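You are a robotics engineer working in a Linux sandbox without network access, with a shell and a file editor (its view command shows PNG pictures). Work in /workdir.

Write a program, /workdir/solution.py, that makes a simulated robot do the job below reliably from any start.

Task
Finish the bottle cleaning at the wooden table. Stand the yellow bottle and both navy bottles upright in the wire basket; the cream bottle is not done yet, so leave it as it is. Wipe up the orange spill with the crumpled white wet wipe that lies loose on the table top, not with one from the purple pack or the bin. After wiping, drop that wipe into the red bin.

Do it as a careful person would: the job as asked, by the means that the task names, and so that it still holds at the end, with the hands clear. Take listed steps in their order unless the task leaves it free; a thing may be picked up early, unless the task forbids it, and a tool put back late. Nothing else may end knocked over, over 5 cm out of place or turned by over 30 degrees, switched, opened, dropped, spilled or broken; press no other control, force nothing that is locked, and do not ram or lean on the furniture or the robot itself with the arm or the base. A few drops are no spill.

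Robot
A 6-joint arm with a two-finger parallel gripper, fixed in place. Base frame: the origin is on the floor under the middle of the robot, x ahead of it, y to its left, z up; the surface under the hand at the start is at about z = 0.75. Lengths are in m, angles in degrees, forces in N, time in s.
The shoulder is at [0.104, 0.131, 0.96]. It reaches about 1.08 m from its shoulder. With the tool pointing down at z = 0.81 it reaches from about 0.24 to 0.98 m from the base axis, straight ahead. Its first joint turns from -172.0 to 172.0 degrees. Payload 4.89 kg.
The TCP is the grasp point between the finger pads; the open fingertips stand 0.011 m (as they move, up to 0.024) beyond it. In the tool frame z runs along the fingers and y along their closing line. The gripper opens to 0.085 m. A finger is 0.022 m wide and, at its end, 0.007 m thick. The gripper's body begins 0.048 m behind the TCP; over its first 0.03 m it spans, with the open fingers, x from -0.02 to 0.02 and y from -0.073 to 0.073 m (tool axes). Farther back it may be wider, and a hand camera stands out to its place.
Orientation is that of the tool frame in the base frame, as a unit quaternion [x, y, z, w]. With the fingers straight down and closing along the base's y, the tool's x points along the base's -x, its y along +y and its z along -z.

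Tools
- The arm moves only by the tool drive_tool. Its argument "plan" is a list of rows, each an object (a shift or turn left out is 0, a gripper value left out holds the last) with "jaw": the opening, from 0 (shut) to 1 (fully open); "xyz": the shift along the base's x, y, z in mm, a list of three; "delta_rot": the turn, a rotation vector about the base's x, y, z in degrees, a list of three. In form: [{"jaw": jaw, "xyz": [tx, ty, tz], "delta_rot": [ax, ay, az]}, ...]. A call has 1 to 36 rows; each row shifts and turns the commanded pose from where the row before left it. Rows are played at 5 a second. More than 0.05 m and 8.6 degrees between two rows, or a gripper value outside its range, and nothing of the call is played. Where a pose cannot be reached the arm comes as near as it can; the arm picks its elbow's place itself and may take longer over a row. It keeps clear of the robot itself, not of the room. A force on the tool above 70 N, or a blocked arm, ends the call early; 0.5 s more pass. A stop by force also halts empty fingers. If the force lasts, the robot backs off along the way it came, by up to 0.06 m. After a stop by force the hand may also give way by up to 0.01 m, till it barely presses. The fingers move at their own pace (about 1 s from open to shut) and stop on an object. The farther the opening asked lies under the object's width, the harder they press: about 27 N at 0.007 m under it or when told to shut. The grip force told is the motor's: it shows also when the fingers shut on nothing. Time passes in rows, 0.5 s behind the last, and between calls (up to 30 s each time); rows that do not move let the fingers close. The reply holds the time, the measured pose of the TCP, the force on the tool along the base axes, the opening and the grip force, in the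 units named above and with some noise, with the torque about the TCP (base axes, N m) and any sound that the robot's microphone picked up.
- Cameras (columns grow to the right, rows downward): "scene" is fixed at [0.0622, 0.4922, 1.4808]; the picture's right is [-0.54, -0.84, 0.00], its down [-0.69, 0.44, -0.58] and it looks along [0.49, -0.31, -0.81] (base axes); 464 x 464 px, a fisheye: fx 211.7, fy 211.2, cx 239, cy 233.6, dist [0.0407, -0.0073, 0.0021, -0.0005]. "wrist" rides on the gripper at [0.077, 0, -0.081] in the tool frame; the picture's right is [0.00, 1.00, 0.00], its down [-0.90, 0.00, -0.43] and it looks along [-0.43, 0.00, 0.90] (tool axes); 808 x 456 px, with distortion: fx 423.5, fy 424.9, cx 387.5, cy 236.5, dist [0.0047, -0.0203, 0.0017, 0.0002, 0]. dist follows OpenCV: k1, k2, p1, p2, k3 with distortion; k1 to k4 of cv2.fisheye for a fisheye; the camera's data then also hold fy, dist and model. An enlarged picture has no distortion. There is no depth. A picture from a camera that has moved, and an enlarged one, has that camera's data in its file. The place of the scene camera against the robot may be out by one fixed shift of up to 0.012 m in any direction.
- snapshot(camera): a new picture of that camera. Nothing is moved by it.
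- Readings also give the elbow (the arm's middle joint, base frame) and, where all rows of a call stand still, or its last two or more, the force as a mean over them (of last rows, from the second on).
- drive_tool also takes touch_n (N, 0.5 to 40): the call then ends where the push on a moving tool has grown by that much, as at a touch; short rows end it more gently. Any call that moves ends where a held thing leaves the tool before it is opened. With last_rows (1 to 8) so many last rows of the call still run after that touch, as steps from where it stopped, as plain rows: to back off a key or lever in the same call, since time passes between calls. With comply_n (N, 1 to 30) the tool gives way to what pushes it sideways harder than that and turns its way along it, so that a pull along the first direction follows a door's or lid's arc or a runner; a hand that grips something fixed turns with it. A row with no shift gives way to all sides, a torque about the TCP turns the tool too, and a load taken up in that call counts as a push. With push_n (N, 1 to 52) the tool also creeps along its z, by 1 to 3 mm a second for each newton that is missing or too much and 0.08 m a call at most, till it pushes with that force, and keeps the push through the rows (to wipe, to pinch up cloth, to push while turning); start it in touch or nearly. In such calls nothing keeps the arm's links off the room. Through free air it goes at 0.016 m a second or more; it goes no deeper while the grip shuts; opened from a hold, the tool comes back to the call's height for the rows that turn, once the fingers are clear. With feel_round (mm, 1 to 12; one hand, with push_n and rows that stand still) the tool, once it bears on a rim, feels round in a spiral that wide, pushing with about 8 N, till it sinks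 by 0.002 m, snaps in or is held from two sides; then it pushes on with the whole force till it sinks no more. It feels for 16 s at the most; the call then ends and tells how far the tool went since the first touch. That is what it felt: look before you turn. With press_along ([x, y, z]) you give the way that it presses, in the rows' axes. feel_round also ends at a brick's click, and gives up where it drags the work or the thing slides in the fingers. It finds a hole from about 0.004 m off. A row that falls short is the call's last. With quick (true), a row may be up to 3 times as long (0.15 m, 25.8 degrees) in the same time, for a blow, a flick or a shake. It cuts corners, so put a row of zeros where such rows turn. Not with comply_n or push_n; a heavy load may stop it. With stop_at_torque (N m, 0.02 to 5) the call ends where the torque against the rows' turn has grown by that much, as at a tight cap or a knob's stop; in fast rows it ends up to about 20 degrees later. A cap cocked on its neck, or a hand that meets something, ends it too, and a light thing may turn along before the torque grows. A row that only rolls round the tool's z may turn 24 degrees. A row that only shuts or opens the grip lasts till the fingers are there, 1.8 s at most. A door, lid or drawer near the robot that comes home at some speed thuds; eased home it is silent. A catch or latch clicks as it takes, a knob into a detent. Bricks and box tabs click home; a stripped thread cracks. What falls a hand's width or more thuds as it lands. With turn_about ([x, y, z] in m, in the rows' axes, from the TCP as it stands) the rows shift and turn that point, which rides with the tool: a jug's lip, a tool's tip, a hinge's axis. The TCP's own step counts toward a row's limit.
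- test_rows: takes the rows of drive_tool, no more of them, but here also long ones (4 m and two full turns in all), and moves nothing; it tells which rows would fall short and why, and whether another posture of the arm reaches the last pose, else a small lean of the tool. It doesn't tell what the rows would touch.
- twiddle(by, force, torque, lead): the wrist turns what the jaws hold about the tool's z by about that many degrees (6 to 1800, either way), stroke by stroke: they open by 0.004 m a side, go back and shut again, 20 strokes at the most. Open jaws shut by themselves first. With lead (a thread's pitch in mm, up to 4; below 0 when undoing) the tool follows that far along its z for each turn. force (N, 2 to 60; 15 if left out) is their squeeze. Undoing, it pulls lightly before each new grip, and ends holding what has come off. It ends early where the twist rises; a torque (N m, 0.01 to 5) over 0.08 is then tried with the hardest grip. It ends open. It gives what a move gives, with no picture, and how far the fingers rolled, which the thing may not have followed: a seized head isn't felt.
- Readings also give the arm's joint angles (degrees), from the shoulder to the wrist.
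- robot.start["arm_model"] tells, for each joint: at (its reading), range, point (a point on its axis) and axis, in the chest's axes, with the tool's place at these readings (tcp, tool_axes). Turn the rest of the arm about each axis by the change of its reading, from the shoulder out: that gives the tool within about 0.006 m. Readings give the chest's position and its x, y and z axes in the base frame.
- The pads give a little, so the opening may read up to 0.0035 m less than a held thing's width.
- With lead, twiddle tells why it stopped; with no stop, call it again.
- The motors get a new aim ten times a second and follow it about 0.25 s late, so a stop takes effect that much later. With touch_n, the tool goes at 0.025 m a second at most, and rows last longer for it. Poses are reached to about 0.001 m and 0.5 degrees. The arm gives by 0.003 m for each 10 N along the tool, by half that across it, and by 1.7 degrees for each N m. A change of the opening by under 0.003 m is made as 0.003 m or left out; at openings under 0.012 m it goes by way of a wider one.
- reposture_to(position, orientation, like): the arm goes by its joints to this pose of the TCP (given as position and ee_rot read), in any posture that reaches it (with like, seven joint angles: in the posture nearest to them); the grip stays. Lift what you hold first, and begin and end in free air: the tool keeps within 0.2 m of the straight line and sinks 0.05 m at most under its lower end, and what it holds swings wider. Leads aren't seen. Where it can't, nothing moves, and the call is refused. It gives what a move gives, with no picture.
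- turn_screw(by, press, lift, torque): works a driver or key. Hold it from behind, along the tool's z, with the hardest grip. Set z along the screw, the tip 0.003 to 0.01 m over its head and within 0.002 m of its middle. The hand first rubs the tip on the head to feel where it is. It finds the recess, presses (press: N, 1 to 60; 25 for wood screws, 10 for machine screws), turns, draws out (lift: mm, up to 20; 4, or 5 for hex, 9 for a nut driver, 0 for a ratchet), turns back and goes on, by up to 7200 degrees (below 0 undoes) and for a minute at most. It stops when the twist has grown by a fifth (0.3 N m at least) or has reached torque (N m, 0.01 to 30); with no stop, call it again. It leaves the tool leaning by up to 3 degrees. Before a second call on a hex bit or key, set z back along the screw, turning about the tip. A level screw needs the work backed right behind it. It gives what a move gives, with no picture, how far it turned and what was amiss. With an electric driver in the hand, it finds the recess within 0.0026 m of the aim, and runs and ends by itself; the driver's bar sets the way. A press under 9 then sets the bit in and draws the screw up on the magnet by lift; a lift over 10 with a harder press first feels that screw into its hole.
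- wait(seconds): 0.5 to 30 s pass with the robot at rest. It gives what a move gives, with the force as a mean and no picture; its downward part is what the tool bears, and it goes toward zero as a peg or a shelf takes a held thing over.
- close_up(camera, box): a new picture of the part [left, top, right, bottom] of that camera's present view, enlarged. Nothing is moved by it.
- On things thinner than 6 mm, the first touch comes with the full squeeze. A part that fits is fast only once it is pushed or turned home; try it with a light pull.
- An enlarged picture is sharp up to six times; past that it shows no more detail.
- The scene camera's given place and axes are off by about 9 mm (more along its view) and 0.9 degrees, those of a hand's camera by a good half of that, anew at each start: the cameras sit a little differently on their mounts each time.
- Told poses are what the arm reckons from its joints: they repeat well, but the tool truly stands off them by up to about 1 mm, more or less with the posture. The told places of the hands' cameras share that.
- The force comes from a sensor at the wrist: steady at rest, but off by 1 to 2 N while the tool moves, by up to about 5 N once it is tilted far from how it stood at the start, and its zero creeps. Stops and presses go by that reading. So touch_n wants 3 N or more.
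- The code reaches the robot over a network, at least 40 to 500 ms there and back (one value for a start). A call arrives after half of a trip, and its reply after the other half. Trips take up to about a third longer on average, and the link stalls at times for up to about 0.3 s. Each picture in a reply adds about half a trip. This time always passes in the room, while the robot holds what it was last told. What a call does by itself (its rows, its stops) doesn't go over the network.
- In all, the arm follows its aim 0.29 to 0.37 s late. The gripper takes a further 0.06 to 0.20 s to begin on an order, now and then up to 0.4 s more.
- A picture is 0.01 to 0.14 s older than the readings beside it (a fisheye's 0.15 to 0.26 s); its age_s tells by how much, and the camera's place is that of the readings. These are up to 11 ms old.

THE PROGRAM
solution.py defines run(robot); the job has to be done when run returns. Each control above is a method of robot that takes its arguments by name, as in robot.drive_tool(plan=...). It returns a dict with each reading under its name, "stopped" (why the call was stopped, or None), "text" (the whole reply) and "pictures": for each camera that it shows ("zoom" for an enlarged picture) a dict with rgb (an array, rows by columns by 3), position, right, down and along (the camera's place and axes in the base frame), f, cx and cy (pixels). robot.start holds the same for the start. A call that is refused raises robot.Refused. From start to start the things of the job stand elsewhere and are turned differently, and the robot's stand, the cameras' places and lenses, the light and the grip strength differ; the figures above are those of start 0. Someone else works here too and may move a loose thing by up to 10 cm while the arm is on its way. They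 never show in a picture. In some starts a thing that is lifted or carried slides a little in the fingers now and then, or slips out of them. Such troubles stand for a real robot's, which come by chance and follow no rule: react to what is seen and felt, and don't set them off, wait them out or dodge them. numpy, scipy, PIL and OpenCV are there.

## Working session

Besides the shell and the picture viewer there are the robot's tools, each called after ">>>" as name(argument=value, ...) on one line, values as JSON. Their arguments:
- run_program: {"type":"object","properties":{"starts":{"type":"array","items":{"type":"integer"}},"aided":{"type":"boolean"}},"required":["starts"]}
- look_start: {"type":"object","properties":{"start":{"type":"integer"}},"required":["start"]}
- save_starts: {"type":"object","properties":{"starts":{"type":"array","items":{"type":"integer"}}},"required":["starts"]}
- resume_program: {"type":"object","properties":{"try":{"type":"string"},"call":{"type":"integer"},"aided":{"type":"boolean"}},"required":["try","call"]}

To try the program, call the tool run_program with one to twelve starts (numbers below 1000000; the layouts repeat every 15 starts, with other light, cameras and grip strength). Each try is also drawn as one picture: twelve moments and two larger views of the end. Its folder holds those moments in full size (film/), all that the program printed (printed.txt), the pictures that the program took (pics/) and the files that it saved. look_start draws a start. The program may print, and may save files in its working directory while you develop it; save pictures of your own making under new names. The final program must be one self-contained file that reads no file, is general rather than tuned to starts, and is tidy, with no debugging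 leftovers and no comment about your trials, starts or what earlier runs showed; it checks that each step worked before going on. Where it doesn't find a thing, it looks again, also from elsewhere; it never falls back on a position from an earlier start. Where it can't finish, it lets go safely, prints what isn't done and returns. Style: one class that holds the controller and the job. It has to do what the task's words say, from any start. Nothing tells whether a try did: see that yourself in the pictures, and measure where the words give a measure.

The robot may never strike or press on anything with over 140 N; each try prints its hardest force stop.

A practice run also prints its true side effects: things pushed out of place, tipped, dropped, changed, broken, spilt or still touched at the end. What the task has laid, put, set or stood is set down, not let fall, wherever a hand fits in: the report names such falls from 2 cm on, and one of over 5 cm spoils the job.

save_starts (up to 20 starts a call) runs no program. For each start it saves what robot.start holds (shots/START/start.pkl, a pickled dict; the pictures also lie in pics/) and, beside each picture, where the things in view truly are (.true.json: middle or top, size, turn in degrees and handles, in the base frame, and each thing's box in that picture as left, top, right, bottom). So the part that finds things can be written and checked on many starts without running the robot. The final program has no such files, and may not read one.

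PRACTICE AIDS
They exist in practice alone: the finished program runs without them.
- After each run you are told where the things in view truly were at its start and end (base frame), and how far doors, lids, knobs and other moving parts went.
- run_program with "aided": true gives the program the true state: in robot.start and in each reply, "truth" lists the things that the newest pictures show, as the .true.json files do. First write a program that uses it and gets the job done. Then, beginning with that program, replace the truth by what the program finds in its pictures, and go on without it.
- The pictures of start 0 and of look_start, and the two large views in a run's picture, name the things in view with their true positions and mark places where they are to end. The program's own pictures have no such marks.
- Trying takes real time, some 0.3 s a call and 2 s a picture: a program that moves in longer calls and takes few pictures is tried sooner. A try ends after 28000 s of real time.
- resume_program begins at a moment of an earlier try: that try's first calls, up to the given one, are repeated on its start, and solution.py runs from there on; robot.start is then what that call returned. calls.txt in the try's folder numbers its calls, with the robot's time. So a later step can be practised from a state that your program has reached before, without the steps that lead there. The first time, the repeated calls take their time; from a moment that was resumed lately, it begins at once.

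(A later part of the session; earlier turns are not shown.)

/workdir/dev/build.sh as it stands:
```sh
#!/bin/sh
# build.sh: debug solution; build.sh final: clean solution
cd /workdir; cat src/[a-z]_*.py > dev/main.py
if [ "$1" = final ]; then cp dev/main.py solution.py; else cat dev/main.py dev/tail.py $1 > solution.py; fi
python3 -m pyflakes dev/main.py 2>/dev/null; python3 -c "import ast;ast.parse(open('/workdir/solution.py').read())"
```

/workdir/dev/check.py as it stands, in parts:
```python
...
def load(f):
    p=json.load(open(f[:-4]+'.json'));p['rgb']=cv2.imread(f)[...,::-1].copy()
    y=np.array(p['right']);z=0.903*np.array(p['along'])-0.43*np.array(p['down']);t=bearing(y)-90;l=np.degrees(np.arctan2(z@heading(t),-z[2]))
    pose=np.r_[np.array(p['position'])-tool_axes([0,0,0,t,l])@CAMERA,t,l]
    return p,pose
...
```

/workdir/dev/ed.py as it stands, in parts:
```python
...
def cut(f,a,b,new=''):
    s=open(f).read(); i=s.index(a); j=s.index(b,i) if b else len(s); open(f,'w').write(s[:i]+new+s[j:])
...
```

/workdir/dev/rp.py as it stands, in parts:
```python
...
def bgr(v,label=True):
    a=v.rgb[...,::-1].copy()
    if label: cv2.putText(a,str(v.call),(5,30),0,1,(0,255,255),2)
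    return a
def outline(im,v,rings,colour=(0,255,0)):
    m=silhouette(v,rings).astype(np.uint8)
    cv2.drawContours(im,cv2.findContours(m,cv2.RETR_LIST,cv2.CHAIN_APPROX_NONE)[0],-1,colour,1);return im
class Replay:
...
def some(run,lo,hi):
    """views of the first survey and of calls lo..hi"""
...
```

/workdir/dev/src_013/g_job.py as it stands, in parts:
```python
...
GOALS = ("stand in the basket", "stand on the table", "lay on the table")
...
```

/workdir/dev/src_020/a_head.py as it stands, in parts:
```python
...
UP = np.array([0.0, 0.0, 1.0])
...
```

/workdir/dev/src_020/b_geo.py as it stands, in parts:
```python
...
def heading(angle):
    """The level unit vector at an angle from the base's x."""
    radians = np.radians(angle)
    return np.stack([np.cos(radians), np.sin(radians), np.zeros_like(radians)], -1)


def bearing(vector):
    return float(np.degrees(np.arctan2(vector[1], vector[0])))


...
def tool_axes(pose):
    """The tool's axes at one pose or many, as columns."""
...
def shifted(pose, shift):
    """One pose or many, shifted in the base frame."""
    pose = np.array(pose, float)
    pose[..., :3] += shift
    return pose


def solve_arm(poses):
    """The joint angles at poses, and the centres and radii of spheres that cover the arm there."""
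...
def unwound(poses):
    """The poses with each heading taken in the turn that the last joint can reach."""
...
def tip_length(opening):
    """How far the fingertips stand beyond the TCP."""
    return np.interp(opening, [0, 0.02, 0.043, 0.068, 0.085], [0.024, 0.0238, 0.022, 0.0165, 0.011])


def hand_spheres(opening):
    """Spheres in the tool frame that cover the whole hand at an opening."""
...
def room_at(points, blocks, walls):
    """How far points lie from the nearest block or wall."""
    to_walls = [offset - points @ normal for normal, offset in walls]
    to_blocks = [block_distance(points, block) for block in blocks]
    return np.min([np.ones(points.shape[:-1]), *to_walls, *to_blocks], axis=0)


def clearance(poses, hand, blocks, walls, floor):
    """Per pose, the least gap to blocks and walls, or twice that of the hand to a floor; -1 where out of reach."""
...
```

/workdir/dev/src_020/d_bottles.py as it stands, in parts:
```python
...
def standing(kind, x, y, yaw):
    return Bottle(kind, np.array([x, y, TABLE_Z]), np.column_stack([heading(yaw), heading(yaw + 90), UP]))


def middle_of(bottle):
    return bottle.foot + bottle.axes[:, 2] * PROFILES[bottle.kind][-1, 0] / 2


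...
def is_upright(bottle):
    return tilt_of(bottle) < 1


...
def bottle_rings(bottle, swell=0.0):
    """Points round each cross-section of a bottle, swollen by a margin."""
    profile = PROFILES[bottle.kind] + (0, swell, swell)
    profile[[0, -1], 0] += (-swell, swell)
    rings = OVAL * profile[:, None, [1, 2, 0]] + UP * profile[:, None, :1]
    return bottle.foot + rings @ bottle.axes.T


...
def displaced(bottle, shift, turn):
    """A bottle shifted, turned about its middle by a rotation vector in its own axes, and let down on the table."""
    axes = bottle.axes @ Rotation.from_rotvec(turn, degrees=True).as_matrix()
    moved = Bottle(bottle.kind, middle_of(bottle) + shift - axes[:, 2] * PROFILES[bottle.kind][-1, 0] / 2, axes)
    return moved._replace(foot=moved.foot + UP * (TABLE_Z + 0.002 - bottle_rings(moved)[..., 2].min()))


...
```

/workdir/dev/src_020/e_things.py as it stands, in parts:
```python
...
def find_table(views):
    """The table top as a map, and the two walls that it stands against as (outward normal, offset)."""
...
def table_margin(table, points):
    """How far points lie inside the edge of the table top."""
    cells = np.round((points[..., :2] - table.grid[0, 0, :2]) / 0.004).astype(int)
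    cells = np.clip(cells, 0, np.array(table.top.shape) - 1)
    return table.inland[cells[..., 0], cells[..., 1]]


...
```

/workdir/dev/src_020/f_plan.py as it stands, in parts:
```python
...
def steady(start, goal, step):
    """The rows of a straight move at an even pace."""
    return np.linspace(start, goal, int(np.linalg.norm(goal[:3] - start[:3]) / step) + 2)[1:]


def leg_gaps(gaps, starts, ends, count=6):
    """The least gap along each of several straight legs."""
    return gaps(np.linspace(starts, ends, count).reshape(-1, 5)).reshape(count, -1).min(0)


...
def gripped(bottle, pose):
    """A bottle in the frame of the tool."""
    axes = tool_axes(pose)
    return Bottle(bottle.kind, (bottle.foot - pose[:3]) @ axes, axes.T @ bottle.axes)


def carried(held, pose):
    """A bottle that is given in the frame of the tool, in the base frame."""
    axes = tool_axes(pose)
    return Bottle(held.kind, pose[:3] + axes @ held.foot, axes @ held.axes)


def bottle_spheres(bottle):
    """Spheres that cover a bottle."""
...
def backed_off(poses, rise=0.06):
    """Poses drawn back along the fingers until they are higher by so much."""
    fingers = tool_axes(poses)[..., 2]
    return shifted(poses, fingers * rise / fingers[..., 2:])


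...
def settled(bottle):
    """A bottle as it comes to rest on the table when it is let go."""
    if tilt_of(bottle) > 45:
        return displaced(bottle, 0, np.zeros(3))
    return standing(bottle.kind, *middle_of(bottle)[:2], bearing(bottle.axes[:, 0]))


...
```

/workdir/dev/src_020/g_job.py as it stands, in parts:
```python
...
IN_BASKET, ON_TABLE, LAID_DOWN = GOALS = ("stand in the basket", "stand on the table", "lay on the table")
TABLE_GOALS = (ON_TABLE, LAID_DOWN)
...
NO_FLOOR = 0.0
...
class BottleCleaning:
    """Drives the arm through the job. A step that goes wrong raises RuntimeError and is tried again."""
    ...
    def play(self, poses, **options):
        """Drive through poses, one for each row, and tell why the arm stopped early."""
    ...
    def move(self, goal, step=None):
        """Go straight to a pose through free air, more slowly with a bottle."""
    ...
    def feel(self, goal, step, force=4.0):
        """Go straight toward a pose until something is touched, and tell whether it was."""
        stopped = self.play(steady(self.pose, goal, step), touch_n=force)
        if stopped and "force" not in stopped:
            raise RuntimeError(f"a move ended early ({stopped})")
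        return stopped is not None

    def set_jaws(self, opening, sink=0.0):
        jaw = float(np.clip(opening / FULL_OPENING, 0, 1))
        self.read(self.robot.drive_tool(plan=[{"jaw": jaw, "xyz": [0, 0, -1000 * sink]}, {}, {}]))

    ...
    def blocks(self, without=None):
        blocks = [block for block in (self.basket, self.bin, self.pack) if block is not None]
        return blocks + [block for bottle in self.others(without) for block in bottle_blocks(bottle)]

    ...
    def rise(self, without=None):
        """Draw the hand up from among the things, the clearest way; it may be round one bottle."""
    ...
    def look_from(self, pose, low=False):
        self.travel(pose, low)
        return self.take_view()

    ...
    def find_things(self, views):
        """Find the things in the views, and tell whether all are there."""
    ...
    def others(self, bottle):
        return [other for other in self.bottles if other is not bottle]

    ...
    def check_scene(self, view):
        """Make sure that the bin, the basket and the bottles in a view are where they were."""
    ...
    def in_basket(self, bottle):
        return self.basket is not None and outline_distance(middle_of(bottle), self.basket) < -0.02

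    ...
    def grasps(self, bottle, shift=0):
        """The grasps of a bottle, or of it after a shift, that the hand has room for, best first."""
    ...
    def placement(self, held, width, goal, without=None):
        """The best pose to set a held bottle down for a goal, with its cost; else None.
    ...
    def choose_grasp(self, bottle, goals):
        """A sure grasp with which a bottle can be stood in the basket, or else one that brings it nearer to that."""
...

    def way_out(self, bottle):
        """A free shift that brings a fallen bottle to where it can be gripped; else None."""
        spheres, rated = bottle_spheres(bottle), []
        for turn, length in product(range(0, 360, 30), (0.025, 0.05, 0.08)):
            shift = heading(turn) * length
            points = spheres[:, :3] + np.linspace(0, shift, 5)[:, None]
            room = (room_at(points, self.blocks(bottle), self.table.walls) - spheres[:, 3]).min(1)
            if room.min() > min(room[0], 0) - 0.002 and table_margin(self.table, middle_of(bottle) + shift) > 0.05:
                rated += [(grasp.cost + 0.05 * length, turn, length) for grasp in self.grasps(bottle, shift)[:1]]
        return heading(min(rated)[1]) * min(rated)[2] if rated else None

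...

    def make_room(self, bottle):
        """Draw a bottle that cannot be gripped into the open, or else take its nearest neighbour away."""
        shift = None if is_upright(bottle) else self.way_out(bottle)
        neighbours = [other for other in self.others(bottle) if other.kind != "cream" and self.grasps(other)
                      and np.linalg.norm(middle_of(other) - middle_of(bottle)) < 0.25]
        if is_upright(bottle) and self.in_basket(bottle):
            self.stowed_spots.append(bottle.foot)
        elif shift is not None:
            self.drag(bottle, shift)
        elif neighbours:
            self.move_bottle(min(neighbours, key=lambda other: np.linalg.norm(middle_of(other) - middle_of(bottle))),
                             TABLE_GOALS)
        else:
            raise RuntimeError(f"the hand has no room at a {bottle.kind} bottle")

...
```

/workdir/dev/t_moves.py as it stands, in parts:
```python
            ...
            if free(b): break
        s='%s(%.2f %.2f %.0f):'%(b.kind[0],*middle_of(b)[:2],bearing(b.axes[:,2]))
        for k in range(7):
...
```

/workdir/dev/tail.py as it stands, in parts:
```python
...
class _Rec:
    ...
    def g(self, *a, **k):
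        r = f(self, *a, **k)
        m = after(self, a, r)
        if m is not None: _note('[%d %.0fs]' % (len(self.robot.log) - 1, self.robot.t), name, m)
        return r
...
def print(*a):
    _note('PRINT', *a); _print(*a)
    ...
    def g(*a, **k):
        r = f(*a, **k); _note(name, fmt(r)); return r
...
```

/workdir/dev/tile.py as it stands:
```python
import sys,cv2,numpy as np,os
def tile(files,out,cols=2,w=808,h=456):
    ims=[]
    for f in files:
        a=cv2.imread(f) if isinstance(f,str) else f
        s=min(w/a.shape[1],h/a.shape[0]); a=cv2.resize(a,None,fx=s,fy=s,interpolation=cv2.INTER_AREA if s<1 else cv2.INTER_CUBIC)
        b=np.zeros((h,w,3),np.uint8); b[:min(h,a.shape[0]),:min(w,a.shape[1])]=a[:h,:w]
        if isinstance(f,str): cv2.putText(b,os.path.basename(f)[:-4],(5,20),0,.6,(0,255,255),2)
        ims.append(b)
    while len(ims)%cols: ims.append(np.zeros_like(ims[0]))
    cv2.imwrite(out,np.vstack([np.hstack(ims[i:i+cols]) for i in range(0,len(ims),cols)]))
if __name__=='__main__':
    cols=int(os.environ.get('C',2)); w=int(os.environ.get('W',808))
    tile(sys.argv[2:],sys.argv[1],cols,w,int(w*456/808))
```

```bash
cd /workdir; ls runs/021_start85 runs/021_start85/film; cat dev/rp.py
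```

```text
runs/021_start85:
calls.txt
film
film.png
log.pkl
notes.txt
pics
printed.txt
solution.py

runs/021_start85/film:
00_0s.png
01_55s.png
02_78s.png
03_129s.png
04_186s.png
05_238s.png
06_344s.png
07_434s.png
08_609s.png
09_840s.png
10_931s.png
11_1096s.png
"""replay helpers: log(run) -> list of (name, kwargs, reply); views(run, mount); Replay robot"""
import sys; sys.path.insert(0,'/workdir/dev')
import pickle,glob,time,os
from main import *
import main
from tile import tile
np.set_printoptions(precision=3,suppress=True,linewidth=170)
def rundir(run):
    return sorted(glob.glob(f'/workdir/runs/*{run}' if 'start' in str(run) else f'/workdir/runs/*_start{run}'))[-1]
def log(run):
    L=pickle.load(open(rundir(run)+'/log.pkl','rb'))
    for n,k,o in L:
        if isinstance(o,dict):
            for p in o['pictures'].values(): p['rgb']=cv2.imdecode(p['rgb'],1)
    return L
def pose_of(r):
    a=Rotation.from_matrix(Rotation.from_quat(r['ee_rot']).as_matrix()@np.diag([-1.,1,-1])).as_euler('ZYX',degrees=True)
    return np.r_[r['position'],a[0],-a[1]]
def views(L,mount='auto'):
    V={};last=None;cast=colour_cast(L[0][2]['pictures']['wrist']) if L[0][2]['pictures'] else 0
    for i,(n,k,o) in enumerate(L):
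        if not isinstance(o,dict): continue
        if 'position' in o: last=o
        if i and 'wrist' in o['pictures']:
            v=make_view(o['pictures']['wrist'],pose_of(last),last['opening'],cast,None);v.rgb=o['pictures']['wrist']['rgb'];v.truth=o.get('truth',[]);v.call=i;V[i]=v
    if isinstance(mount,str): mount=calibrate_mount(list(V.values())[:4])
    return {i:with_mount(v,mount) for i,v in V.items()}
def bgr(v,label=True):
    a=v.rgb[...,::-1].copy()
    if label: cv2.putText(a,str(v.call),(5,30),0,1,(0,255,255),2)
    return a
def outline(im,v,rings,colour=(0,255,0)):
    m=silhouette(v,rings).astype(np.uint8)
    cv2.drawContours(im,cv2.findContours(m,cv2.RETR_LIST,cv2.CHAIN_APPROX_NONE)[0],-1,colour,1);return im
class Replay:
    replay=True
    class Refused(Exception): pass
    def __init__(s,L): s.L=L;s.i=0;s.start=L[0][2]
    def __getattr__(s,name):
        def call(**kw):
            s.i+=1
            if s.i>=len(s.L) or s.L[s.i][0]!=name: raise EOFError(f'replay left the log at {s.i}')
            return s.L[s.i][2]
        return call
if __name__=='__main__':
    L=log(sys.argv[1]);V=views(L,None);ids=[int(a) for a in sys.argv[2:]] or list(V)
    if len(ids)==2 and ids[1]<0: ids=[i for i in V if ids[0]<=i<=-ids[1]]
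    ids=[i for i in ids if i in V]
    c=2 if len(ids)<=4 else 3 if len(ids)<=9 else 4 if len(ids)<=20 else 6
    w=min(808,1800//c);tile([bgr(V[i]) for i in ids],'/workdir/dev/a.png',c,w,int(w*456/808));print(ids)
def from_pics(run):
    import json
    V=[]
    for f in sorted(glob.glob(rundir(run)+'/pics/*wrist.png'))[1:]:
        p=json.load(open(f[:-4]+'.json'));p['rgb']=cv2.imread(f)[...,::-1].copy()
        y=np.array(p['right']);z=0.903*np.array(p['along'])-0.43*np.array(p['down']);t=bearing(y)-90;l=np.degrees(np.arctan2(z@heading(t),-z[2]))
        pose=np.r_[np.array(p['position'])-tool_axes([0,0,0,t,l])@CAMERA,t,l]
        v=make_view(p,pose,.085,0,None);v.rgb=p['rgb'];v.call=int(os.path.basename(f)[:3]);V.append(v)
    return V
def some(run,lo,hi):
    """views of the first survey and of calls lo..hi"""
    L=pickle.load(open(rundir(run)+'/log.pkl','rb'));out=[]
    for i,(n,k,o) in enumerate(L[:max(hi,14)+1]):
        if isinstance(o,dict):
            keep=i<=14 or lo<=i
            o={**o,'pictures':{q:{**p,'rgb':cv2.imdecode(p['rgb'],1)} for q,p in o['pictures'].items()} if keep else {}}
        out.append((n,k,o))
    V=views(out);return out,[v for i,v in V.items() if i<=14][:6],[v for i,v in V.items() if lo<=i]
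```

```bash
cd /workdir/dev; nproc; cat > t_85.py <<'E'
from rp import *
import time
def job(run):
    L,S,_=some(run,0,0);j=BottleCleaning(Replay(L));j.table=find_table(S[:4]);j.find_things(S);return j
j=job('021_start85')
cream=[b for b in j.bottles if b.kind=='cream']
L,S,V=some('021_start85',193,216)
j.find_things(V[:9])
for b in j.bottles: print(b.kind,middle_of(b),b.axes[:,2])
b=[b for b in j.bottles if not is_upright(b)][0]
spheres=bottle_spheres(b)
for length in (.05,.08,.12,.16,.2):
    s=''
    for turn in range(0,360,15):
        shift=heading(turn)*length
        points = spheres[:, :3] + np.linspace(0, shift, 9)[:, None]
        room = (room_at(points, j.blocks(b), j.table.walls) - spheres[:, 3]).min(1)
        if room.min() > min(room[0], 0) - 0.002:
            t=time.time();g=j.grasps(b,shift);s+=' %d:%s'%(turn,'%.3f'%g[0].cost if g else '-')
    print(length,s,round(time.time()-t,2))
ims=[outline(bgr(v),v,bottle_rings(b)) for v in V[-2:]]
tile(ims,'/workdir/dev/a.png',2,808,456)
E
python3 t_85.py
```

```text
2
cream [ 0.866 -0.176  0.817] [0. 0. 1.]
navy [ 0.516 -0.644  0.836] [0. 0. 1.]
navy [ 0.937 -0.178  0.772] [ 0.525  0.851 -0.002]
yellow [ 0.424 -0.528  0.83 ] [0. 0. 1.]
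0.05  0:- 15:- 30:- 45:- 60:- 240:- 255:- 270:- 285:- 300:- 315:- 330:- 345:- 0.12
0.08  0:- 15:- 30:- 45:- 60:- 240:- 255:- 270:- 285:- 300:- 315:- 330:- 345:- 0.08
0.12  45:- 60:- 240:- 255:- 270:- 285:- 300:- 315:- 0.09
0.16  60:- 240:- 255:- 270:- 285:- 300:- 0.09
0.2  240:- 255:- 270:- 285:- 0.08
```

View /workdir/dev/a.png

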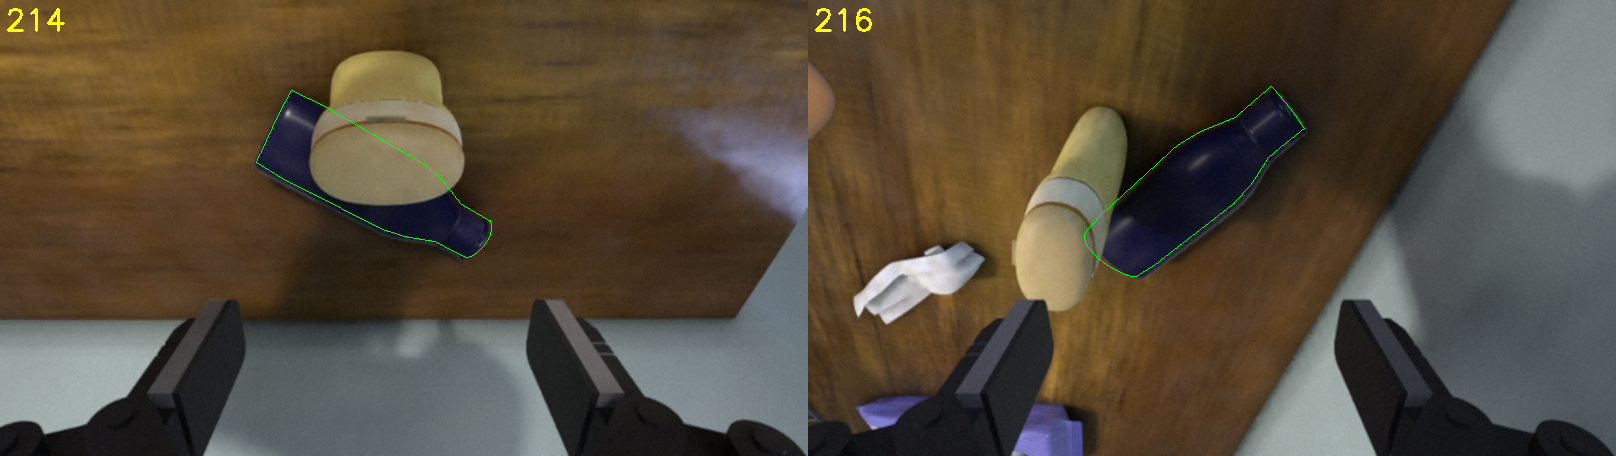

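```bash
cd /workdir/dev; ls; grep -l state.pkl *.py; cat mkstate.py 2>/dev/null; cat ed.py; grep -l ' drag' ../runs/*/notes.txt
```

```text
__pycache__
a.png
b.png
base.py
binzoom.py
build.sh
check.py
data.py
ed.py
geo.py
hand.py
kin0.py
main.py
mkstate.py
mkw.py
mounts.pkl
n.py
notes.sh
replay.py
rp.py
s0.png
src_013
src_017
src_019
src_020
state.pkl
t62.py
t62b.py
t85.py
t85b.py
t_36.py
t_85.py
t_cal.py
t_col.py
t_col2.py
t_cream.py
t_ev.py
t_find.py
t_fit.py
t_held.py
t_lid.py
t_lie.py
t_mask.py
t_moves.py
t_new.py
t_ortho.py
t_plan.py
t_res.py
t_seq.py
t_shape.py
t_show.py
t_stain.py
t_yel.py
tail.py
tile.py
w0.png
w1.png
w2.png
w3.png
mkstate.py
t_res.py
tail.py
from rp import *
L=log(sys.argv[1]);V0=views(L,None);m=calibrate_mount(list(V0.values())[:4]);V=list(views(L,m).values())[:6]
j=BottleCleaning(Replay(L));j.mount=m;j.table=find_table(V[:4]);j.find_things(V)
pickle.dump(dict(mount=m,table=j.table,spill=j.spill,wipe=j.wipe,blocks=[tuple(b) for b in (j.basket,j.bin,j.pack)],bottles=[tuple(b) for b in j.bottles]),open('/workdir/dev/state.pkl','wb'))
def sub(f,a,b,n=1):
    s=open(f).read(); assert s.count(a)>=1,(f,a); open(f,'w').write(s.replace(a,b,n))
def cut(f,a,b,new=''):
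    s=open(f).read(); i=s.index(a); j=s.index(b,i) if b else len(s); open(f,'w').write(s[:i]+new+s[j:])
A,B,C,D,E,F,G=['/workdir/src/%s.py'%n for n in ('a_head','b_geo','c_view','d_bottles','e_things','f_plan','g_job')]
T='/workdir/dev/tail.py'
../runs/018_start56/notes.txt
../runs/018_start59/notes.txt
../runs/019_start62/notes.txt
```

```bash
cd /workdir; cat src/d_bottles.py
```

```text
# ---------------------------------------------------------------- finding the bottles

# Cross-sections of the bottles from foot to lid: height, half width, half thickness.
PROFILES = {
    "navy": np.array([[0, 0.029, 0.017], [0.02, 0.0305, 0.019], [0.102, 0.0305, 0.0193], [0.12, 0.0268, 0.018],
                      [0.143, 0.0178, 0.0146], [0.172, 0.0176, 0.0146]]),
    "yellow": np.array([[0, 0.0335, 0.0175], [0.012, 0.0347, 0.0187], [0.08, 0.032, 0.017], [0.135, 0.0322, 0.0148],
                        [0.16, 0.0325, 0.014]]),
    "cream": np.array([[0, 0.032, 0.0185], [0.025, 0.035, 0.0205], [0.075, 0.031, 0.019], [0.105, 0.035, 0.0205],
                       [0.134, 0.032, 0.0185]]),
}
BOTTLE_COUNTS = {"navy": 2, "yellow": 1, "cream": 1}

# A bottle: the middle of its foot and its axes (columns: wide way, thin way, foot to lid).
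Bottle = namedtuple("Bottle", "kind foot axes")


def standing(kind, x, y, yaw):
    return Bottle(kind, np.array([x, y, TABLE_Z]), np.column_stack([heading(yaw), heading(yaw + 90), UP]))


def middle_of(bottle):
    return bottle.foot + bottle.axes[:, 2] * PROFILES[bottle.kind][-1, 0] / 2


def tilt_of(bottle):
    return float(np.degrees(np.arccos(np.clip(bottle.axes[2, 2], -1, 1))))


def is_upright(bottle):
    return tilt_of(bottle) < 1


OVAL = np.sign(heading(np.arange(20) * 18.0)) * np.abs(heading(np.arange(20) * 18.0)) ** 0.9


def bottle_rings(bottle, swell=0.0):
    """Points round each cross-section of a bottle, swollen by a margin."""
    profile = PROFILES[bottle.kind] + (0, swell, swell)
    profile[[0, -1], 0] += (-swell, swell)
    rings = OVAL * profile[:, None, [1, 2, 0]] + UP * profile[:, None, :1]
    return bottle.foot + rings @ bottle.axes.T


def bottle_evidence(view, kind, others=(), waste_bin=None):
    """Per pixel: 1 for the bottle's colour, -1 for background, 0 where gloss or another thing may hide the bottle."""
    own = grown(grown(view.colours[kind], 2), -2)
    hiding = np.zeros_like(own)
    for colour in {"navy", "yellow", "cream", "red"} - {kind}:
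        hiding |= view.colours[colour]
    evidence = np.where(own, 1.0, np.where(grown(grown(hiding, -2), 4), 0.0, -1.0)).astype(np.float32)
    if kind == "yellow":
        washed = grown(grown(view.colours["washed yellow"], -2), 2)
        glossy = ndimage.binary_propagation(grown(own, -2), mask=own | washed)
        evidence[convex_cover(own | glossy) & ~own] = 0
        evidence[glossy] = 1
    for other in others:
        covered = silhouette(view, bottle_rings(other, 0.002))
        evidence[covered & (own if other.kind == kind else ~own)] = 0
    if waste_bin is not None:
        evidence[silhouette(view, block_rings(waste_bin, waste_bin.top - 0.01))] = 0
    return evidence * view.free


def overlap(view, evidence, bottle):
    """The pixels of a bottle's outline that speak for it and against it. Its glossy lid never speaks against."""
    rings = project(view, bottle_rings(bottle))
    if np.isnan(rings).any():
        return 0.0, 0.0
    low = np.maximum(np.floor(rings.min((0, 1))).astype(int), 0)
    high = np.ceil(rings.max((0, 1))).astype(int) + 1
    patch = evidence[low[1]:max(high[1], 0), low[0]:max(high[0], 0)]
    if patch.size == 0:
        return 0.0, 0.0
    canvas = draw_solid(np.zeros(patch.shape, np.uint8), rings, low)
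    pro = np.maximum(patch, 0)[canvas > 0].sum()
    lid = bottle.foot + bottle.axes[:, 2] * PROFILES[bottle.kind][-1, 0]
    if (view.place - lid) @ bottle.axes[:, 2] > 0:
        cv2.fillConvexPoly(canvas, np.round((rings[-1] - low) * 16).astype(np.int32), 0, cv2.LINE_8, 4)
    return float(pro), float(-np.minimum(patch, 0)[canvas > 0].sum())


def tally(views, evidence, bottle):
    """Per view, the areas for and against a bottle, in square metres at the bottle's distance."""
    pixels = np.array([overlap(view, layer, bottle) for view, layer in zip(views, evidence)])
    sizes = np.array([np.linalg.norm(middle_of(bottle) - view.place) / view.lens[0, 0] for view in views])
    return pixels * sizes[:, None] ** 2


def climb(score, start, steps, halvings):
    """A local maximum by compass search: the best parameters and their score."""
    best, steps = np.array(start, float), np.diag(steps).astype(float)
    top = score(best)
    for _ in range(halvings):
        for _ in range(12):
            origin = best
            for step in steps:
                for trial in (best + step, best - step):
                    value = score(trial)
                    if value > top:
                        best, top = trial, value
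                        break
            if best is origin:
                break
            trial = 2 * best - origin
            value = score(trial)
            if value > top:
                best, top = trial, value
        steps /= 2
    return best, top


def cover(views, evidence, bottle):
    """How well a bottle covers its colour in the views."""
    return sum(np.linalg.norm(middle_of(bottle) - view.place) * np.subtract(*overlap(view, layer, bottle))
               for view, layer in zip(views, evidence))


def fit_bottle(views, evidence, build, starts, steps):
    """The bottle built from parameters that covers its colour best, sought from several starts."""
    def score(parameters):
        return cover(views, evidence, build(*parameters))

    rough = max((climb(score, start, steps, 2) for start in starts), key=lambda result: result[1])
    return build(*climb(score, rough[0], np.divide(steps, 3), 4)[0])


def fit_standing(views, evidence, kind, x, y):
    return fit_bottle(views, evidence, lambda *p: standing(kind, *p), [(x, y, yaw) for yaw in (0, 60, 120)],
                      (0.008, 0.008, 20))


def displaced(bottle, shift, turn):
    """A bottle shifted, turned about its middle by a rotation vector in its own axes, and let down on the table."""
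    axes = bottle.axes @ Rotation.from_rotvec(turn, degrees=True).as_matrix()
    moved = Bottle(bottle.kind, middle_of(bottle) + shift - axes[:, 2] * PROFILES[bottle.kind][-1, 0] / 2, axes)
    return moved._replace(foot=moved.foot + UP * (TABLE_Z + 0.002 - bottle_rings(moved)[..., 2].min()))


def fit_fallen(views, evidence, guess):
    """A bottle that rests in any attitude, sought from a guess."""
    return fit_bottle(views, evidence, lambda x, y, *turn: displaced(guess, (x, y, 0), turn),
                      [(0, 0, 0, 0, spin) for spin in (0, 60, 120)], (0.01, 0.01, 10, 10, 20))


def fallen_guesses(views, evidence, kind, x, y):
    """The few attitudes and places near (x, y) in which a fallen bottle lies best along its colour."""
    places = level_grid(x - 0.09, x + 0.1, y - 0.09, y + 0.1, 0.012, 0.0).reshape(-1, 1, 3)
    heights = np.linspace(0.005, PROFILES[kind][-1, 0] - 0.005, 7)[:, None]
    guesses = []
    for tilt in (25, 45, 65, 90):
        poses = [displaced(standing(kind, 0, 0, yaw), 0, (tilt, 0, 0)) for yaw in range(0, 360, 15)]
        points = (places + np.vstack([pose.foot + heights * pose.axes[:, 2] for pose in poses]))
        votes = sum(sample(view, cv2.blur(layer, (15, 15)), points) for view, layer in zip(views, evidence))
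        place, pose = divmod(votes.reshape(-1, len(heights)).sum(1).argmax(), len(poses))
        guesses += [displaced(poses[pose], places[place, 0], (0, flip, 0)) for flip in (0, 180)]
    return sorted(guesses, key=lambda guess: -cover(views, evidence, guess))[:4]


def likeliest(views, evidence, upright, guesses):
    """An upright bottle, unless a fallen one that is sought from the guesses explains the views clearly better."""
    fits = [fit_fallen(views, evidence, guess) for guess in guesses]
    fallen = max(fits, key=lambda fit: cover(views, evidence, fit))
    if tilt_of(fallen) < 8:
        upright = max(upright, fit_standing(views, evidence, fallen.kind, *middle_of(fallen)[:2]),
                      key=lambda fit: cover(views, evidence, fit))
    elif cover(views, evidence, fallen) > 1.05 * cover(views, evidence, upright):
        return right_way_round(views, fallen)
    return upright


def right_way_round(views, bottle):
    """A fallen yellow bottle, turned end for end if the dark seam of its collar shows at its foot."""
    if bottle.kind != "yellow" or tilt_of(bottle) < 45:
        return bottle
    along = np.outer((-1, 1), np.linspace(0.046, 0.07, 49))
    ends = middle_of(bottle) + UP * 0.013 + along[..., None] * bottle.axes[:, 2]
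    seams = [cv2.morphologyEx(sample(view, view.level, ends), cv2.MORPH_BLACKHAT, np.ones((1, 11), np.uint8))
             for view in views if sample(view, view.free, ends).min() > 0.99]
    foot, collar = sum((seam[:, 5:-5].max(1) for seam in seams), np.zeros(2))
    return displaced(bottle, 0, (0, 180, 0)) if foot > collar else bottle


def densest(views, evidence, allowed, heights, blur):
    """The allowed point of a grid over which most of a colour shows at these heights."""
    grid, mask = allowed
    votes = sum(np.maximum(sample(view, layer, grid + UP * z), -0.7)
                for view, layer in zip(views, evidence) for z in heights)
    return grid.reshape(-1, 3)[np.where(mask, cv2.GaussianBlur(votes, (0, 0), blur), -np.inf).argmax(), :2]


def search_standing(views, evidence, kind, allowed):
    heights = np.linspace(0.02, PROFILES[kind][-1, 0] - 0.03, 6)
    return fit_standing(views, evidence, kind, *densest(views, evidence, allowed, heights, 1.0))


def search_bottle(views, evidence, kind, allowed):
    """The best supported bottle of a kind, standing or fallen; else None."""
    if sum((layer > 0).sum() for layer in evidence) < 200:
        return None
    guesses = fallen_guesses(views, evidence, kind, *densest(views, evidence, allowed, (0.02, 0.04), 2.0))
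    best = likeliest(views, evidence, search_standing(views, evidence, kind, allowed), guesses)
    return best if support(views, evidence, best) > (0.55 if kind == "cream" else 0.7) else None


def support(views, evidence, bottle):
    """The share of a bottle's visible outline that shows its colour; zero unless two views show it."""
    areas = tally(views, evidence, bottle)
    return areas[:, 0].sum() / areas.sum() if (areas[:, 0] > 0.001).sum() >= 2 else 0.0


def refit(views, bottle, others, waste_bin):
    """A bottle fitted anew from where it is thought to be, and its support."""
    evidence = [bottle_evidence(view, bottle.kind, others, waste_bin) for view in views]
    upright = fit_standing(views, evidence, bottle.kind, *middle_of(bottle)[:2])
    bottle = likeliest(views, evidence, upright, [bottle])
    return bottle, support(views, evidence, bottle)


def find_bottles(views, table, waste_bin, earlier):
    """The bottles on the table: sought where they were earlier, then as standing anywhere, then in any attitude."""
    def evidence(kind, others):
        return [bottle_evidence(view, kind, others, waste_bin) for view in views]

    allowed = table.grid[::2, ::2], grown(table.top, 5)[::2, ::2]
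    fits = [refit(views, bottle, earlier[:k] + earlier[k + 1:], waste_bin) for k, bottle in enumerate(earlier)]
    found, guesses = [bottle for bottle, share in fits if share > 0.88], []
    kept = len(found)
    for kind, count in BOTTLE_COUNTS.items():
        for _ in range(count - sum(bottle.kind == kind for bottle in found)):
            guesses.append(search_standing(views, evidence(kind, found + guesses), kind, allowed))
    for k, guess in enumerate(guesses):
        bottle = search_bottle(views, evidence(guess.kind, found + guesses[k + 1:]), guess.kind, allowed)
        found += [] if bottle is None else [bottle]
    for k in range(kept, len(found)):
        found[k] = refit(views, found[k], found[:k] + found[k + 1:], waste_bin)[0]
    return found


def sameness(before, after, bottle):
    """How nearly a bottle fills the same pixels in two views: close to 1 if it has ridden along with the hand."""
    region = silhouette(before, bottle_rings(bottle, 0.015)) & before.free
    first, second = (grown(grown(view.colours[bottle.kind], 2), -2) & region for view in (before, after))
    return (first & second).sum() / max((first | second).sum(), 1000)


def bottle_blocks(bottle):
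    """The room that a bottle takes, as obstacles."""
    profile = PROFILES[bottle.kind]
    (height, cap_x, cap_y), (_, half_x, half_y) = profile[-1], profile.max(0)
    if is_upright(bottle):
        x, y, yaw = *bottle.foot[:2], bearing(bottle.axes[:, 0])
        shoulder = profile[profile[:, 1] > 0.8 * half_x, 0].max() + 0.008
        return [Block(x, y, yaw, half_x, half_y, half_y, TABLE_Z + shoulder, 0, False),
                Block(x, y, yaw, cap_x, cap_y + 0.003, cap_y, TABLE_Z + height + 0.006, 0, False)]
    rings = bottle_rings(bottle).reshape(-1, 3)
    (x, y), size, yaw = cv2.minAreaRect(rings[:, :2].astype(np.float32))
    return [Block(x, y, yaw, size[0] / 2, size[1] / 2, 0.008, rings[:, 2].max(), 0, False)]
```

```bash
cd /workdir; for r in 018_start56 018_start59 019_start62; do echo $r; grep -n -A3 way_out runs/$r/notes.txt | cut -c1-200 | head -24; done; cat dev/t_res.py
```

```text
018_start56
46:[179 451s] way_out ('navy [ 0.458 -0.26   0.835] yaw180 tilt31', None)
47-  measure navy [ 0.398 -0.245  0.836] yaw143 tilt0 0.86
48-[183 469s] choose_grasp (array([ 0.398, -0.245,  0.916, 13.333,  0.   ]), 0.033, -0.007, True)
49-  measure navy [ 0.398 -0.245  0.836] yaw-33 tilt0 0.89
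--
53:[197 507s] way_out ('navy [ 0.458 -0.26   0.835] yaw180 tilt31', array([-0.025, -0.043,  0.   ]))
54-PRINT Trouble: the fingers did not meet the fallen bottle.
55-[223 570s] find_things (True, 9, ['cream [ 0.916 -0.097  0.817] yaw92 tilt0', 'yellow [ 0.383 -0.391  0.83 ] yaw43 tilt0', 'navy [ 0.419 -0.277  0.775] yaw-114 tilt89', 'navy [ 0.499 -0.08   0.836]
56:[223 570s] way_out ('navy [ 0.419 -0.277  0.775] yaw-114 tilt89', array([-0.022, -0.013,  0.   ]))
57-call 228 t 590.1 row 19: the force on the tool changed b None [0.4199, -0.2778, 0.8182] [-0.1, -0.5, 2.0]
58-[230 596s] drag (array([ 0.397, -0.29 ,  0.984, 30.018, -0.111]),)
59-  measure navy [ 0.399 -0.291  0.772] yaw-114 tilt89 0.92
018_start59
26:[99 243s] way_out ('navy [ 0.325 -0.377  0.774] yaw161 tilt88', None)
27-  measure yellow [ 0.368 -0.412  0.83 ] yaw50 tilt0 0.98
28-[103 258s] choose_grasp (array([ 0.368, -0.412,  0.891, 50.   ,  0.   ]), 0.029, -0.025, True)
29-  measure yellow [ 0.367 -0.411  0.83 ] yaw47 tilt0 0.98
--
33:[118 296s] way_out ('navy [ 0.325 -0.377  0.774] yaw161 tilt88', array([0.05, 0.  , 0.  ]))
34-call 123 t 311.5 row 18: the force on the tool changed b None [0.3315, -0.3833, 0.8192] [1.0, -0.5, 2.7]
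35-[125 318s] drag (array([  0.381,  -0.383,   0.987, -45.064, -19.958]),)
36-PRINT Trouble: a navy bottle is not where it was.
--
38:[147 358s] way_out ('navy [ 0.325 -0.372  0.773] yaw162 tilt88', array([0.05, 0.  , 0.  ]))
39-call 152 t 379.7 row 18: the force on the tool changed b None [0.3318, -0.3776, 0.8184] [1.2, -0.2, 3.4]
40-[154 386s] drag (array([  0.382,  -0.377,   0.988, -45.261, -19.831]),)
41-PRINT Trouble: a navy bottle is not where it was.
--
43:[176 426s] way_out ('navy [ 0.325 -0.37   0.773] yaw163 tilt89', array([0.05, 0.  , 0.  ]))
44-call 181 t 446.0 row 18: the force on the tool changed b None [0.3336, -0.3687, 0.8187] [0.6, -0.8, 2.6]
45-[183 452s] drag (array([  0.383,  -0.368,   0.986,  15.327, -20.018]),)
46-  measure navy [ 0.326 -0.366  0.773] yaw164 tilt88 0.83
47:[187 459s] way_out ('navy [ 0.326 -0.366  0.773] yaw164 tilt88', array([0.05, 0.  , 0.  ]))
48-call 192 t 473.1 row 18: the force on the tool changed b None [0.3325, -0.3725, 0.8192] [1.1, 0.2, 2.4]
49-[194 479s] drag (array([  0.382,  -0.372,   0.987, -44.848, -20.314]),)
50-  measure navy [ 0.327 -0.361  0.773] yaw168 tilt91 0.83
51:[198 486s] way_out ('navy [ 0.327 -0.361  0.773] yaw168 tilt91', array([ 0.043, -0.025,  0.   ]))
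019_start62
33:[126 267s] way_out ('yellow [0.397 0.038 0.774] yaw-84 tilt87', array([-0.  , -0.05,  0.  ]))
34-call 131 t 284.5 row 21: the force on the tool changed b None [0.3959, 0.0547, 0.8155] [-0.7, -0.1, 1.0]
35-[133 292s] drag (array([  0.395,   0.006,   0.985, 119.826,  20.11 ]),)
36-  measure yellow [ 0.406 -0.014  0.773] yaw96 tilt95 0.83
37:[139 303s] way_out ('yellow [ 0.406 -0.014  0.773] yaw96 tilt95', None)
38-  measure navy [ 0.38  -0.088  0.836] yaw-23 tilt0 0.9
39-[143 309s] choose_grasp (array([   0.38 ,   -0.088,    0.916, -103.333,    0.   ]), 0.035, -0.0249, True)
40-  measure navy [ 0.379 -0.09   0.836] yaw-27 tilt0 0.9
from rp import *
s=pickle.load(open('/workdir/dev/state.pkl','rb'));c=s['spill'].mean(0)
g=level_grid(c[0]-.08,c[0]+.08,c[1]-.08,c[1]+.08,.0005)
V=[views(log('011_start30'),s['mount'])[29]]+list(views(log(sys.argv[1]),s['mount']).values())
O=[np.stack([sample(v,v.rgb[...,k],g) for k in (2,1,0)],-1) for v in V]
ims=[np.clip(o*1.8,0,255).astype(np.uint8) for o in O]
lg=[np.log(cv2.GaussianBlur(o,(0,0),2)+6) for o in O]
ims+=[np.clip(128+500*(l-lg[-1]-np.median(l-lg[-1],axis=(0,1))),0,255).astype(np.uint8) for l in lg]
tile(ims,'/workdir/dev/a.png',len(O),400,400)
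```

```bash
cd /workdir/dev; cat > t_near.py <<'E'
"""fallen bottles near where the bottles start: how many dead ends"""
from rp import *
import time
def job(run):
    f=f'/workdir/dev/job_{run}.pkl'
    L,S,_=some(run,0,0);j=BottleCleaning(Replay(L))
    if os.path.exists(f): vars(j).update(pickle.load(open(f,'rb')))
    else:
        j.table=find_table(S[:4]);j.find_things(S);pickle.dump({k:getattr(j,k) for k in 'table bottles basket bin pack wipe spill'.split()},open(f,'wb'))
    return j
def solve(j,b,cream):
    s=''
    for k in range(10):
        j.bottles=cream+[b];j.pose=np.array([.6,0,1.2,0,0.])
        if not j.grasps(b):
            w=j.way_out(b)
            if w is None: return s+'X'
            if hasattr(j,'drag_path'):
                try: j.drag_path(b,w)
                except RuntimeError: return s+'H'
            b=b._replace(foot=b.foot+w);s+='d';continue
        try: g=j.choose_grasp(b,GOALS)
        except RuntimeError: return s+'E'
        h=gripped(b,g.pose);j.pose=g.pose;j.bottles=list(cream)
        p=next(filter(None,(j.placement(h,g.width,goal) for goal in (GOALS if g.sure else TABLE_GOALS))))
        b=settled(carried(h,p.pose));s+='BTL'[GOALS.index(p.goal)]
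        if p.goal==IN_BASKET: break
    return s
if __name__=='__main__':
  for run in sys.argv[2:]:
    rng=np.random.default_rng(1)
    j=job(run);cream=[b for b in j.bottles if b.kind=='cream'];rest=[b for b in j.bottles if b.kind!='cream'];out=[]
    def free(b):
        s=bottle_spheres(b)
        return (room_at(s[:,:3],j.blocks(),j.table.walls)-s[:,3]).min()>-.002 and table_margin(j.table,middle_of(b))>.02 and not j.in_basket(b)
    for n in range(int(sys.argv[1])):
        while True:
            o=rest[n%len(rest)];j.bottles=list(cream);b=displaced(standing(o.kind,*(o.foot[:2]+rng.normal(0,.1,2)),rng.uniform(-180,180)),0,(90,0,0))
            if free(b): break
        s=solve(j,b,cream)
        out.append(s if s.endswith('B') and len(s)<6 else '%s(%.2f %.2f %.0f):'%(b.kind[0],*middle_of(b)[:2],bearing(b.axes[:,2]))+s)
    print(run,' '.join(out),flush=True)
E
export OMP_NUM_THREADS=1 OPENBLAS_NUM_THREADS=1
(timeout 550 python3 t_near.py 12 020_start72 020_start73 020_start74 021_start75 021_start76 021_start77 021_start78 021_start79 > n1.txt 2>&1 & timeout 550 python3 t_near.py 12 021_start80 021_start81 021_start82 021_start83 021_start84 021_start85 021_start86 > n2.txt 2>&1; wait); cat n1.txt n2.txt
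```

```text
020_start72 TB TB TB TB TB TB TB TB TB TB TB LTB
020_start73 TB TB LTB LTB n(0.93 -0.46 -125):X y(0.93 -0.12 0):LLLLLLLLLL TB TB LTB LTB TB LTB
020_start74 TB LTB dLTB n(0.99 -0.40 -125):X LTB dTB TB LTB LTB LTB LTB LTB
021_start75 TB TB LTB LTB TB dLTB LTB LTB LTB LTB TB LTB
021_start76 TB TB TB TB TB TB TB TB LTB TB LTB TB
021_start77 TB TB LTB LTB TB TB LTB LTB dLTB LTB LTB LTB
021_start78 TB TB TB LTB TB TB TB TB TB TB TB TB
021_start79 TB TB LTB TB dTB LTB LTB LTB LTB LTB LTB TB
021_start80 TB TB TB LTB TB TB LTB TB TB TB n(0.98 -0.40 -105):X TB
021_start81 TB TB TB dTB TB TB TB dTB TB TB LTB dTB
021_start82 TB TB TB LTB TB TB TB TB LTB LTB LTB TB
021_start83 TB TB TB TB TB TB TB LTB TB TB LTB LTB
021_start84 TB LTB TB TB LTB TB TB dLTB TB TB LTB TB
021_start85 TB n(0.96 -0.31 -76):X TB n(0.96 -0.42 -125):X LTB TB n(0.97 -0.48 -105):X dLTB TB dLTB dLTB LTB
021_start86 TB TB TB dLTB TB TB TB dTB TB TB LTB TB
```

```bash
cd /workdir/dev; python3 - <<'E'
from ed import *
cut(G,'    def way_out(self, bottle):','    def make_room(self, bottle):','''    def slides(self, bottle, start):
        """The shifts of a fallen bottle to which it can slide freely from a shift near by."""
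        ends = start + [heading(turn) * length for length, turn in product((0.025, 0.05, 0.08), range(0, 360, 30))]
        spheres = bottle_spheres(bottle)
        points = spheres[:, :3] + np.linspace(start, ends, 5)[:, :, None]
        room = (room_at(points, self.blocks(bottle), self.table.walls) - spheres[:, 3]).min(2)
        on_table = table_margin(self.table, middle_of(bottle) + ends) > 0.05
        return ends[on_table & (room.min(0) > np.minimum(room[0], 0) - 0.002)]

    def way_out(self, bottle):
        """The first of a few slides that bring a fallen bottle to where it can be gripped; else None."""
        ways = [(first, first) for first in self.slides(bottle, np.zeros(3)) if self.drag_paths(bottle, first)]
        visited = set()
        for _ in range(4):
            rated = [(grasp.cost + 0.05 * np.linalg.norm(end), first)
                     for first, end in ways for grasp in self.grasps(bottle, end)[:1]]
            if rated:
                return min(rated, key=lambda entry: entry[0])[1]
            further = {tuple(np.round(end / 0.03)): (first, end)
                       for first, start in ways for end in self.slides(bottle, start)}
            ways = [way for cell, way in further.items() if cell not in visited]
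            visited.update(further)
        return None

    def drag_paths(self, bottle, shift):
        """The paths of the shut fingertips, down behind a fallen bottle's crest and along by a shift, best first."""
        turn, lean, along, behind = np.array(list(product(range(-180, 180, 30), range(-45, 46, 15), (0, -0.025, 0.025),
                                                          (0.014, 0)))).T
        spots = middle_of(bottle) + np.outer(along, bottle.axes[:, 2]) - np.outer(behind, shift / np.linalg.norm(shift))
        poses = np.column_stack([spots + UP * 0.02, turn, lean])
        lowest_edge = np.outer(np.sign(lean), (0.011, 0, 0)) + (0, 0, tip_length(0))
        poses = unwound(shifted(poses, -np.einsum("nij,nj->ni", tool_axes(poses), lowest_edge)))
        entries, ends = backed_off(poses, 0.1), shifted(poses, shift)
        gaps = self.gaps(NO_FLOOR, hand_spheres(0), bottle)
        room = np.minimum(leg_gaps(gaps, entries, poses), leg_gaps(gaps, poses, ends, 4))
        costs = 0.0002 * np.abs(lean) + 0.2 * np.abs(along) - 2 * behind - np.minimum(room, 0.05)
        order = np.argsort(costs + self.chance.uniform(0, 0.01, len(poses)))
        return [(entries[k], poses[k]) for k in order if room[k] > 0.004]

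    def drag(self, bottle, shift):
        """Press lightly on a fallen bottle with the shut fingertips, and draw it along."""
        entry, pose = self.drag_paths(bottle, shift)[0]
        self.set_jaws(0)
        self.check_scene(self.look_from(entry, low=True))
        self.move(backed_off(pose, 0.04))
        if not self.feel(backed_off(pose, -0.02), 0.0025):
            raise RuntimeError("the fingers did not meet the fallen bottle")
        stroke = np.vstack([[self.pose] * 3, steady(self.pose, shifted(self.pose, shift), 0.003)])
        self.play(stroke, push_n=5, press_along=[0, 0, -1])
        self.rise(bottle)
        self.bottles = self.others(bottle) + [bottle._replace(foot=bottle.foot + shift)]

''')
E
sh build.sh; cat > t_x.py <<'E'
from t_near import *
def lying(kind,x,y,a): return displaced(standing(kind,x,y,a+90),0,(90,0,0))
for run,kind,x,y,a in [('021_start85','navy',.937,-.178,58),('020_start73','navy',.93,-.46,-125),('020_start73','yellow',.93,-.12,0),('020_start74','navy',.99,-.4,-125),('021_start80','navy',.98,-.4,-105),('021_start85','navy',.96,-.31,-76),('021_start85','navy',.96,-.42,-125),('021_start85','navy',.97,-.48,-105)]:
    j=job(run);cream=[b for b in j.bottles if b.kind=='cream'];b=lying(kind,x,y,a);t=time.time()
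    print(run,middle_of(b),round(bearing(b.axes[:,2])),'cream',cream[0].foot[:2],solve(j,b,cream),round(time.time()-t),flush=True)
E
OMP_NUM_THREADS=1 python3 t_x.py
```

```text
021_start85 [ 0.937 -0.178  0.771] 58 cream [ 0.868 -0.179] ddTB 11
020_start73 [ 0.93  -0.46   0.771] -125 cream [ 0.817 -0.175] dTB 5
020_start73 [ 0.93  -0.12   0.771] 0 cream [ 0.817 -0.175] LTB 1
020_start74 [ 0.99  -0.4    0.771] -125 cream [ 0.866 -0.06 ] ddTB 13
021_start80 [ 0.98  -0.4    0.771] -105 cream [ 0.867 -0.073] ddTB 15
021_start85 [ 0.96  -0.31   0.771] -76 cream [ 0.868 -0.179] X 4
021_start85 [ 0.96  -0.42   0.771] -125 cream [ 0.868 -0.179] X 3
021_start85 [ 0.97  -0.48   0.771] -105 cream [ 0.868 -0.179] X 3
```

```bash
cd /workdir/dev; cat > t_x2.py <<'E'
from t_near import *
def lying(kind,x,y,a): return displaced(standing(kind,x,y,a+90),0,(90,0,0))
for run,kind,x,y,a in [('021_start85','navy',.96,-.31,-76),('021_start85','navy',.96,-.42,-125),('021_start85','navy',.97,-.48,-105)]:
    j=job(run);cream=[b for b in j.bottles if b.kind=='cream'];b=lying(kind,x,y,a);j.bottles=cream+[b]
    s=j.slides(b,np.zeros(3));print(len(s),[len(j.drag_paths(b,f)) for f in s])
    for lean in (30,45,55,65):
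        p=unwound([[x,y,.81,bearing(np.array([x-.06,y])),lean]]);print(lean,solve_arm(p)[0],j.gaps(NO_FLOOR,hand_spheres(0),b)(p),clearance(p,hand_spheres(0),[],[],0))
j=job('020_start73');cream=[b for b in j.bottles if b.kind=='cream']
for a in (-.4,0,.4):
  for dx in (-.004,0,.004):
    print(solve(j,lying('yellow',.93+dx,-.12,a),cream),end=' ')
E
OMP_NUM_THREADS=1 python3 t_x2.py
```

```text
32 [0, 0, 0, 0, 0, 0, 0, 0, 0, 0, 0, 0, 0, 0, 0, 0, 0, 0, 0, 0, 0, 0, 0, 0, 0, 0, 0, 0, 0, 0, 0, 0]
30 [[-28.287  64.151  52.402 146.227  85.375  -8.055]] [-0.007] [0.296]
45 [[-28.888  64.303  62.228 171.103  83.03   -7.023]] [-0.008] [0.198]
55 [[-29.248  66.774  64.83  186.17   81.625  -5.917]] [-0.016] [0.106]
65 [[-29.546  70.744  64.474 199.843  80.457  -4.496]] [-0.029] [0.012]
23 [0, 0, 0, 0, 0, 0, 0, 0, 0, 0, 0, 0, 0, 0, 0, 0, 0, 0, 0, 0, 0, 0, 0]
30 [[-33.855  71.57   36.922 138.197  85.594  -7.669]] [-0.036] [0.296]
45 [[-34.398  70.023  49.693 164.33   83.381  -6.663]] [-0.031] [0.198]
55 [[-34.721  71.972  52.923 179.506  82.063  -5.602]] [-0.038] [0.106]
65 [[-34.988  75.701  52.622 192.987  80.971  -4.249]] [-0.049] [0.012]
28 [0, 0, 0, 0, 0, 0, 0, 0, 0, 0, 0, 0, 0, 0, 0, 0, 0, 0, 0, 0, 0, 0, 0, 0, 0, 0, 0, 0]
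30 [[-36.299  82.686  13.776 126.19   85.768  -7.364]] [-1.] [-1.]
45 [[-36.799  76.487  35.767 156.9    83.658  -6.382]] [-0.051] [0.198]
55 [[-37.094  77.719  40.136 172.499  82.406  -5.357]] [-0.055] [0.106]
65 [[-37.339  81.262  39.875 185.83   81.372  -4.058]] [-0.066] [0.012]
LTB LTB LTB LTB LTB LTB LTB LTB LTB 
```

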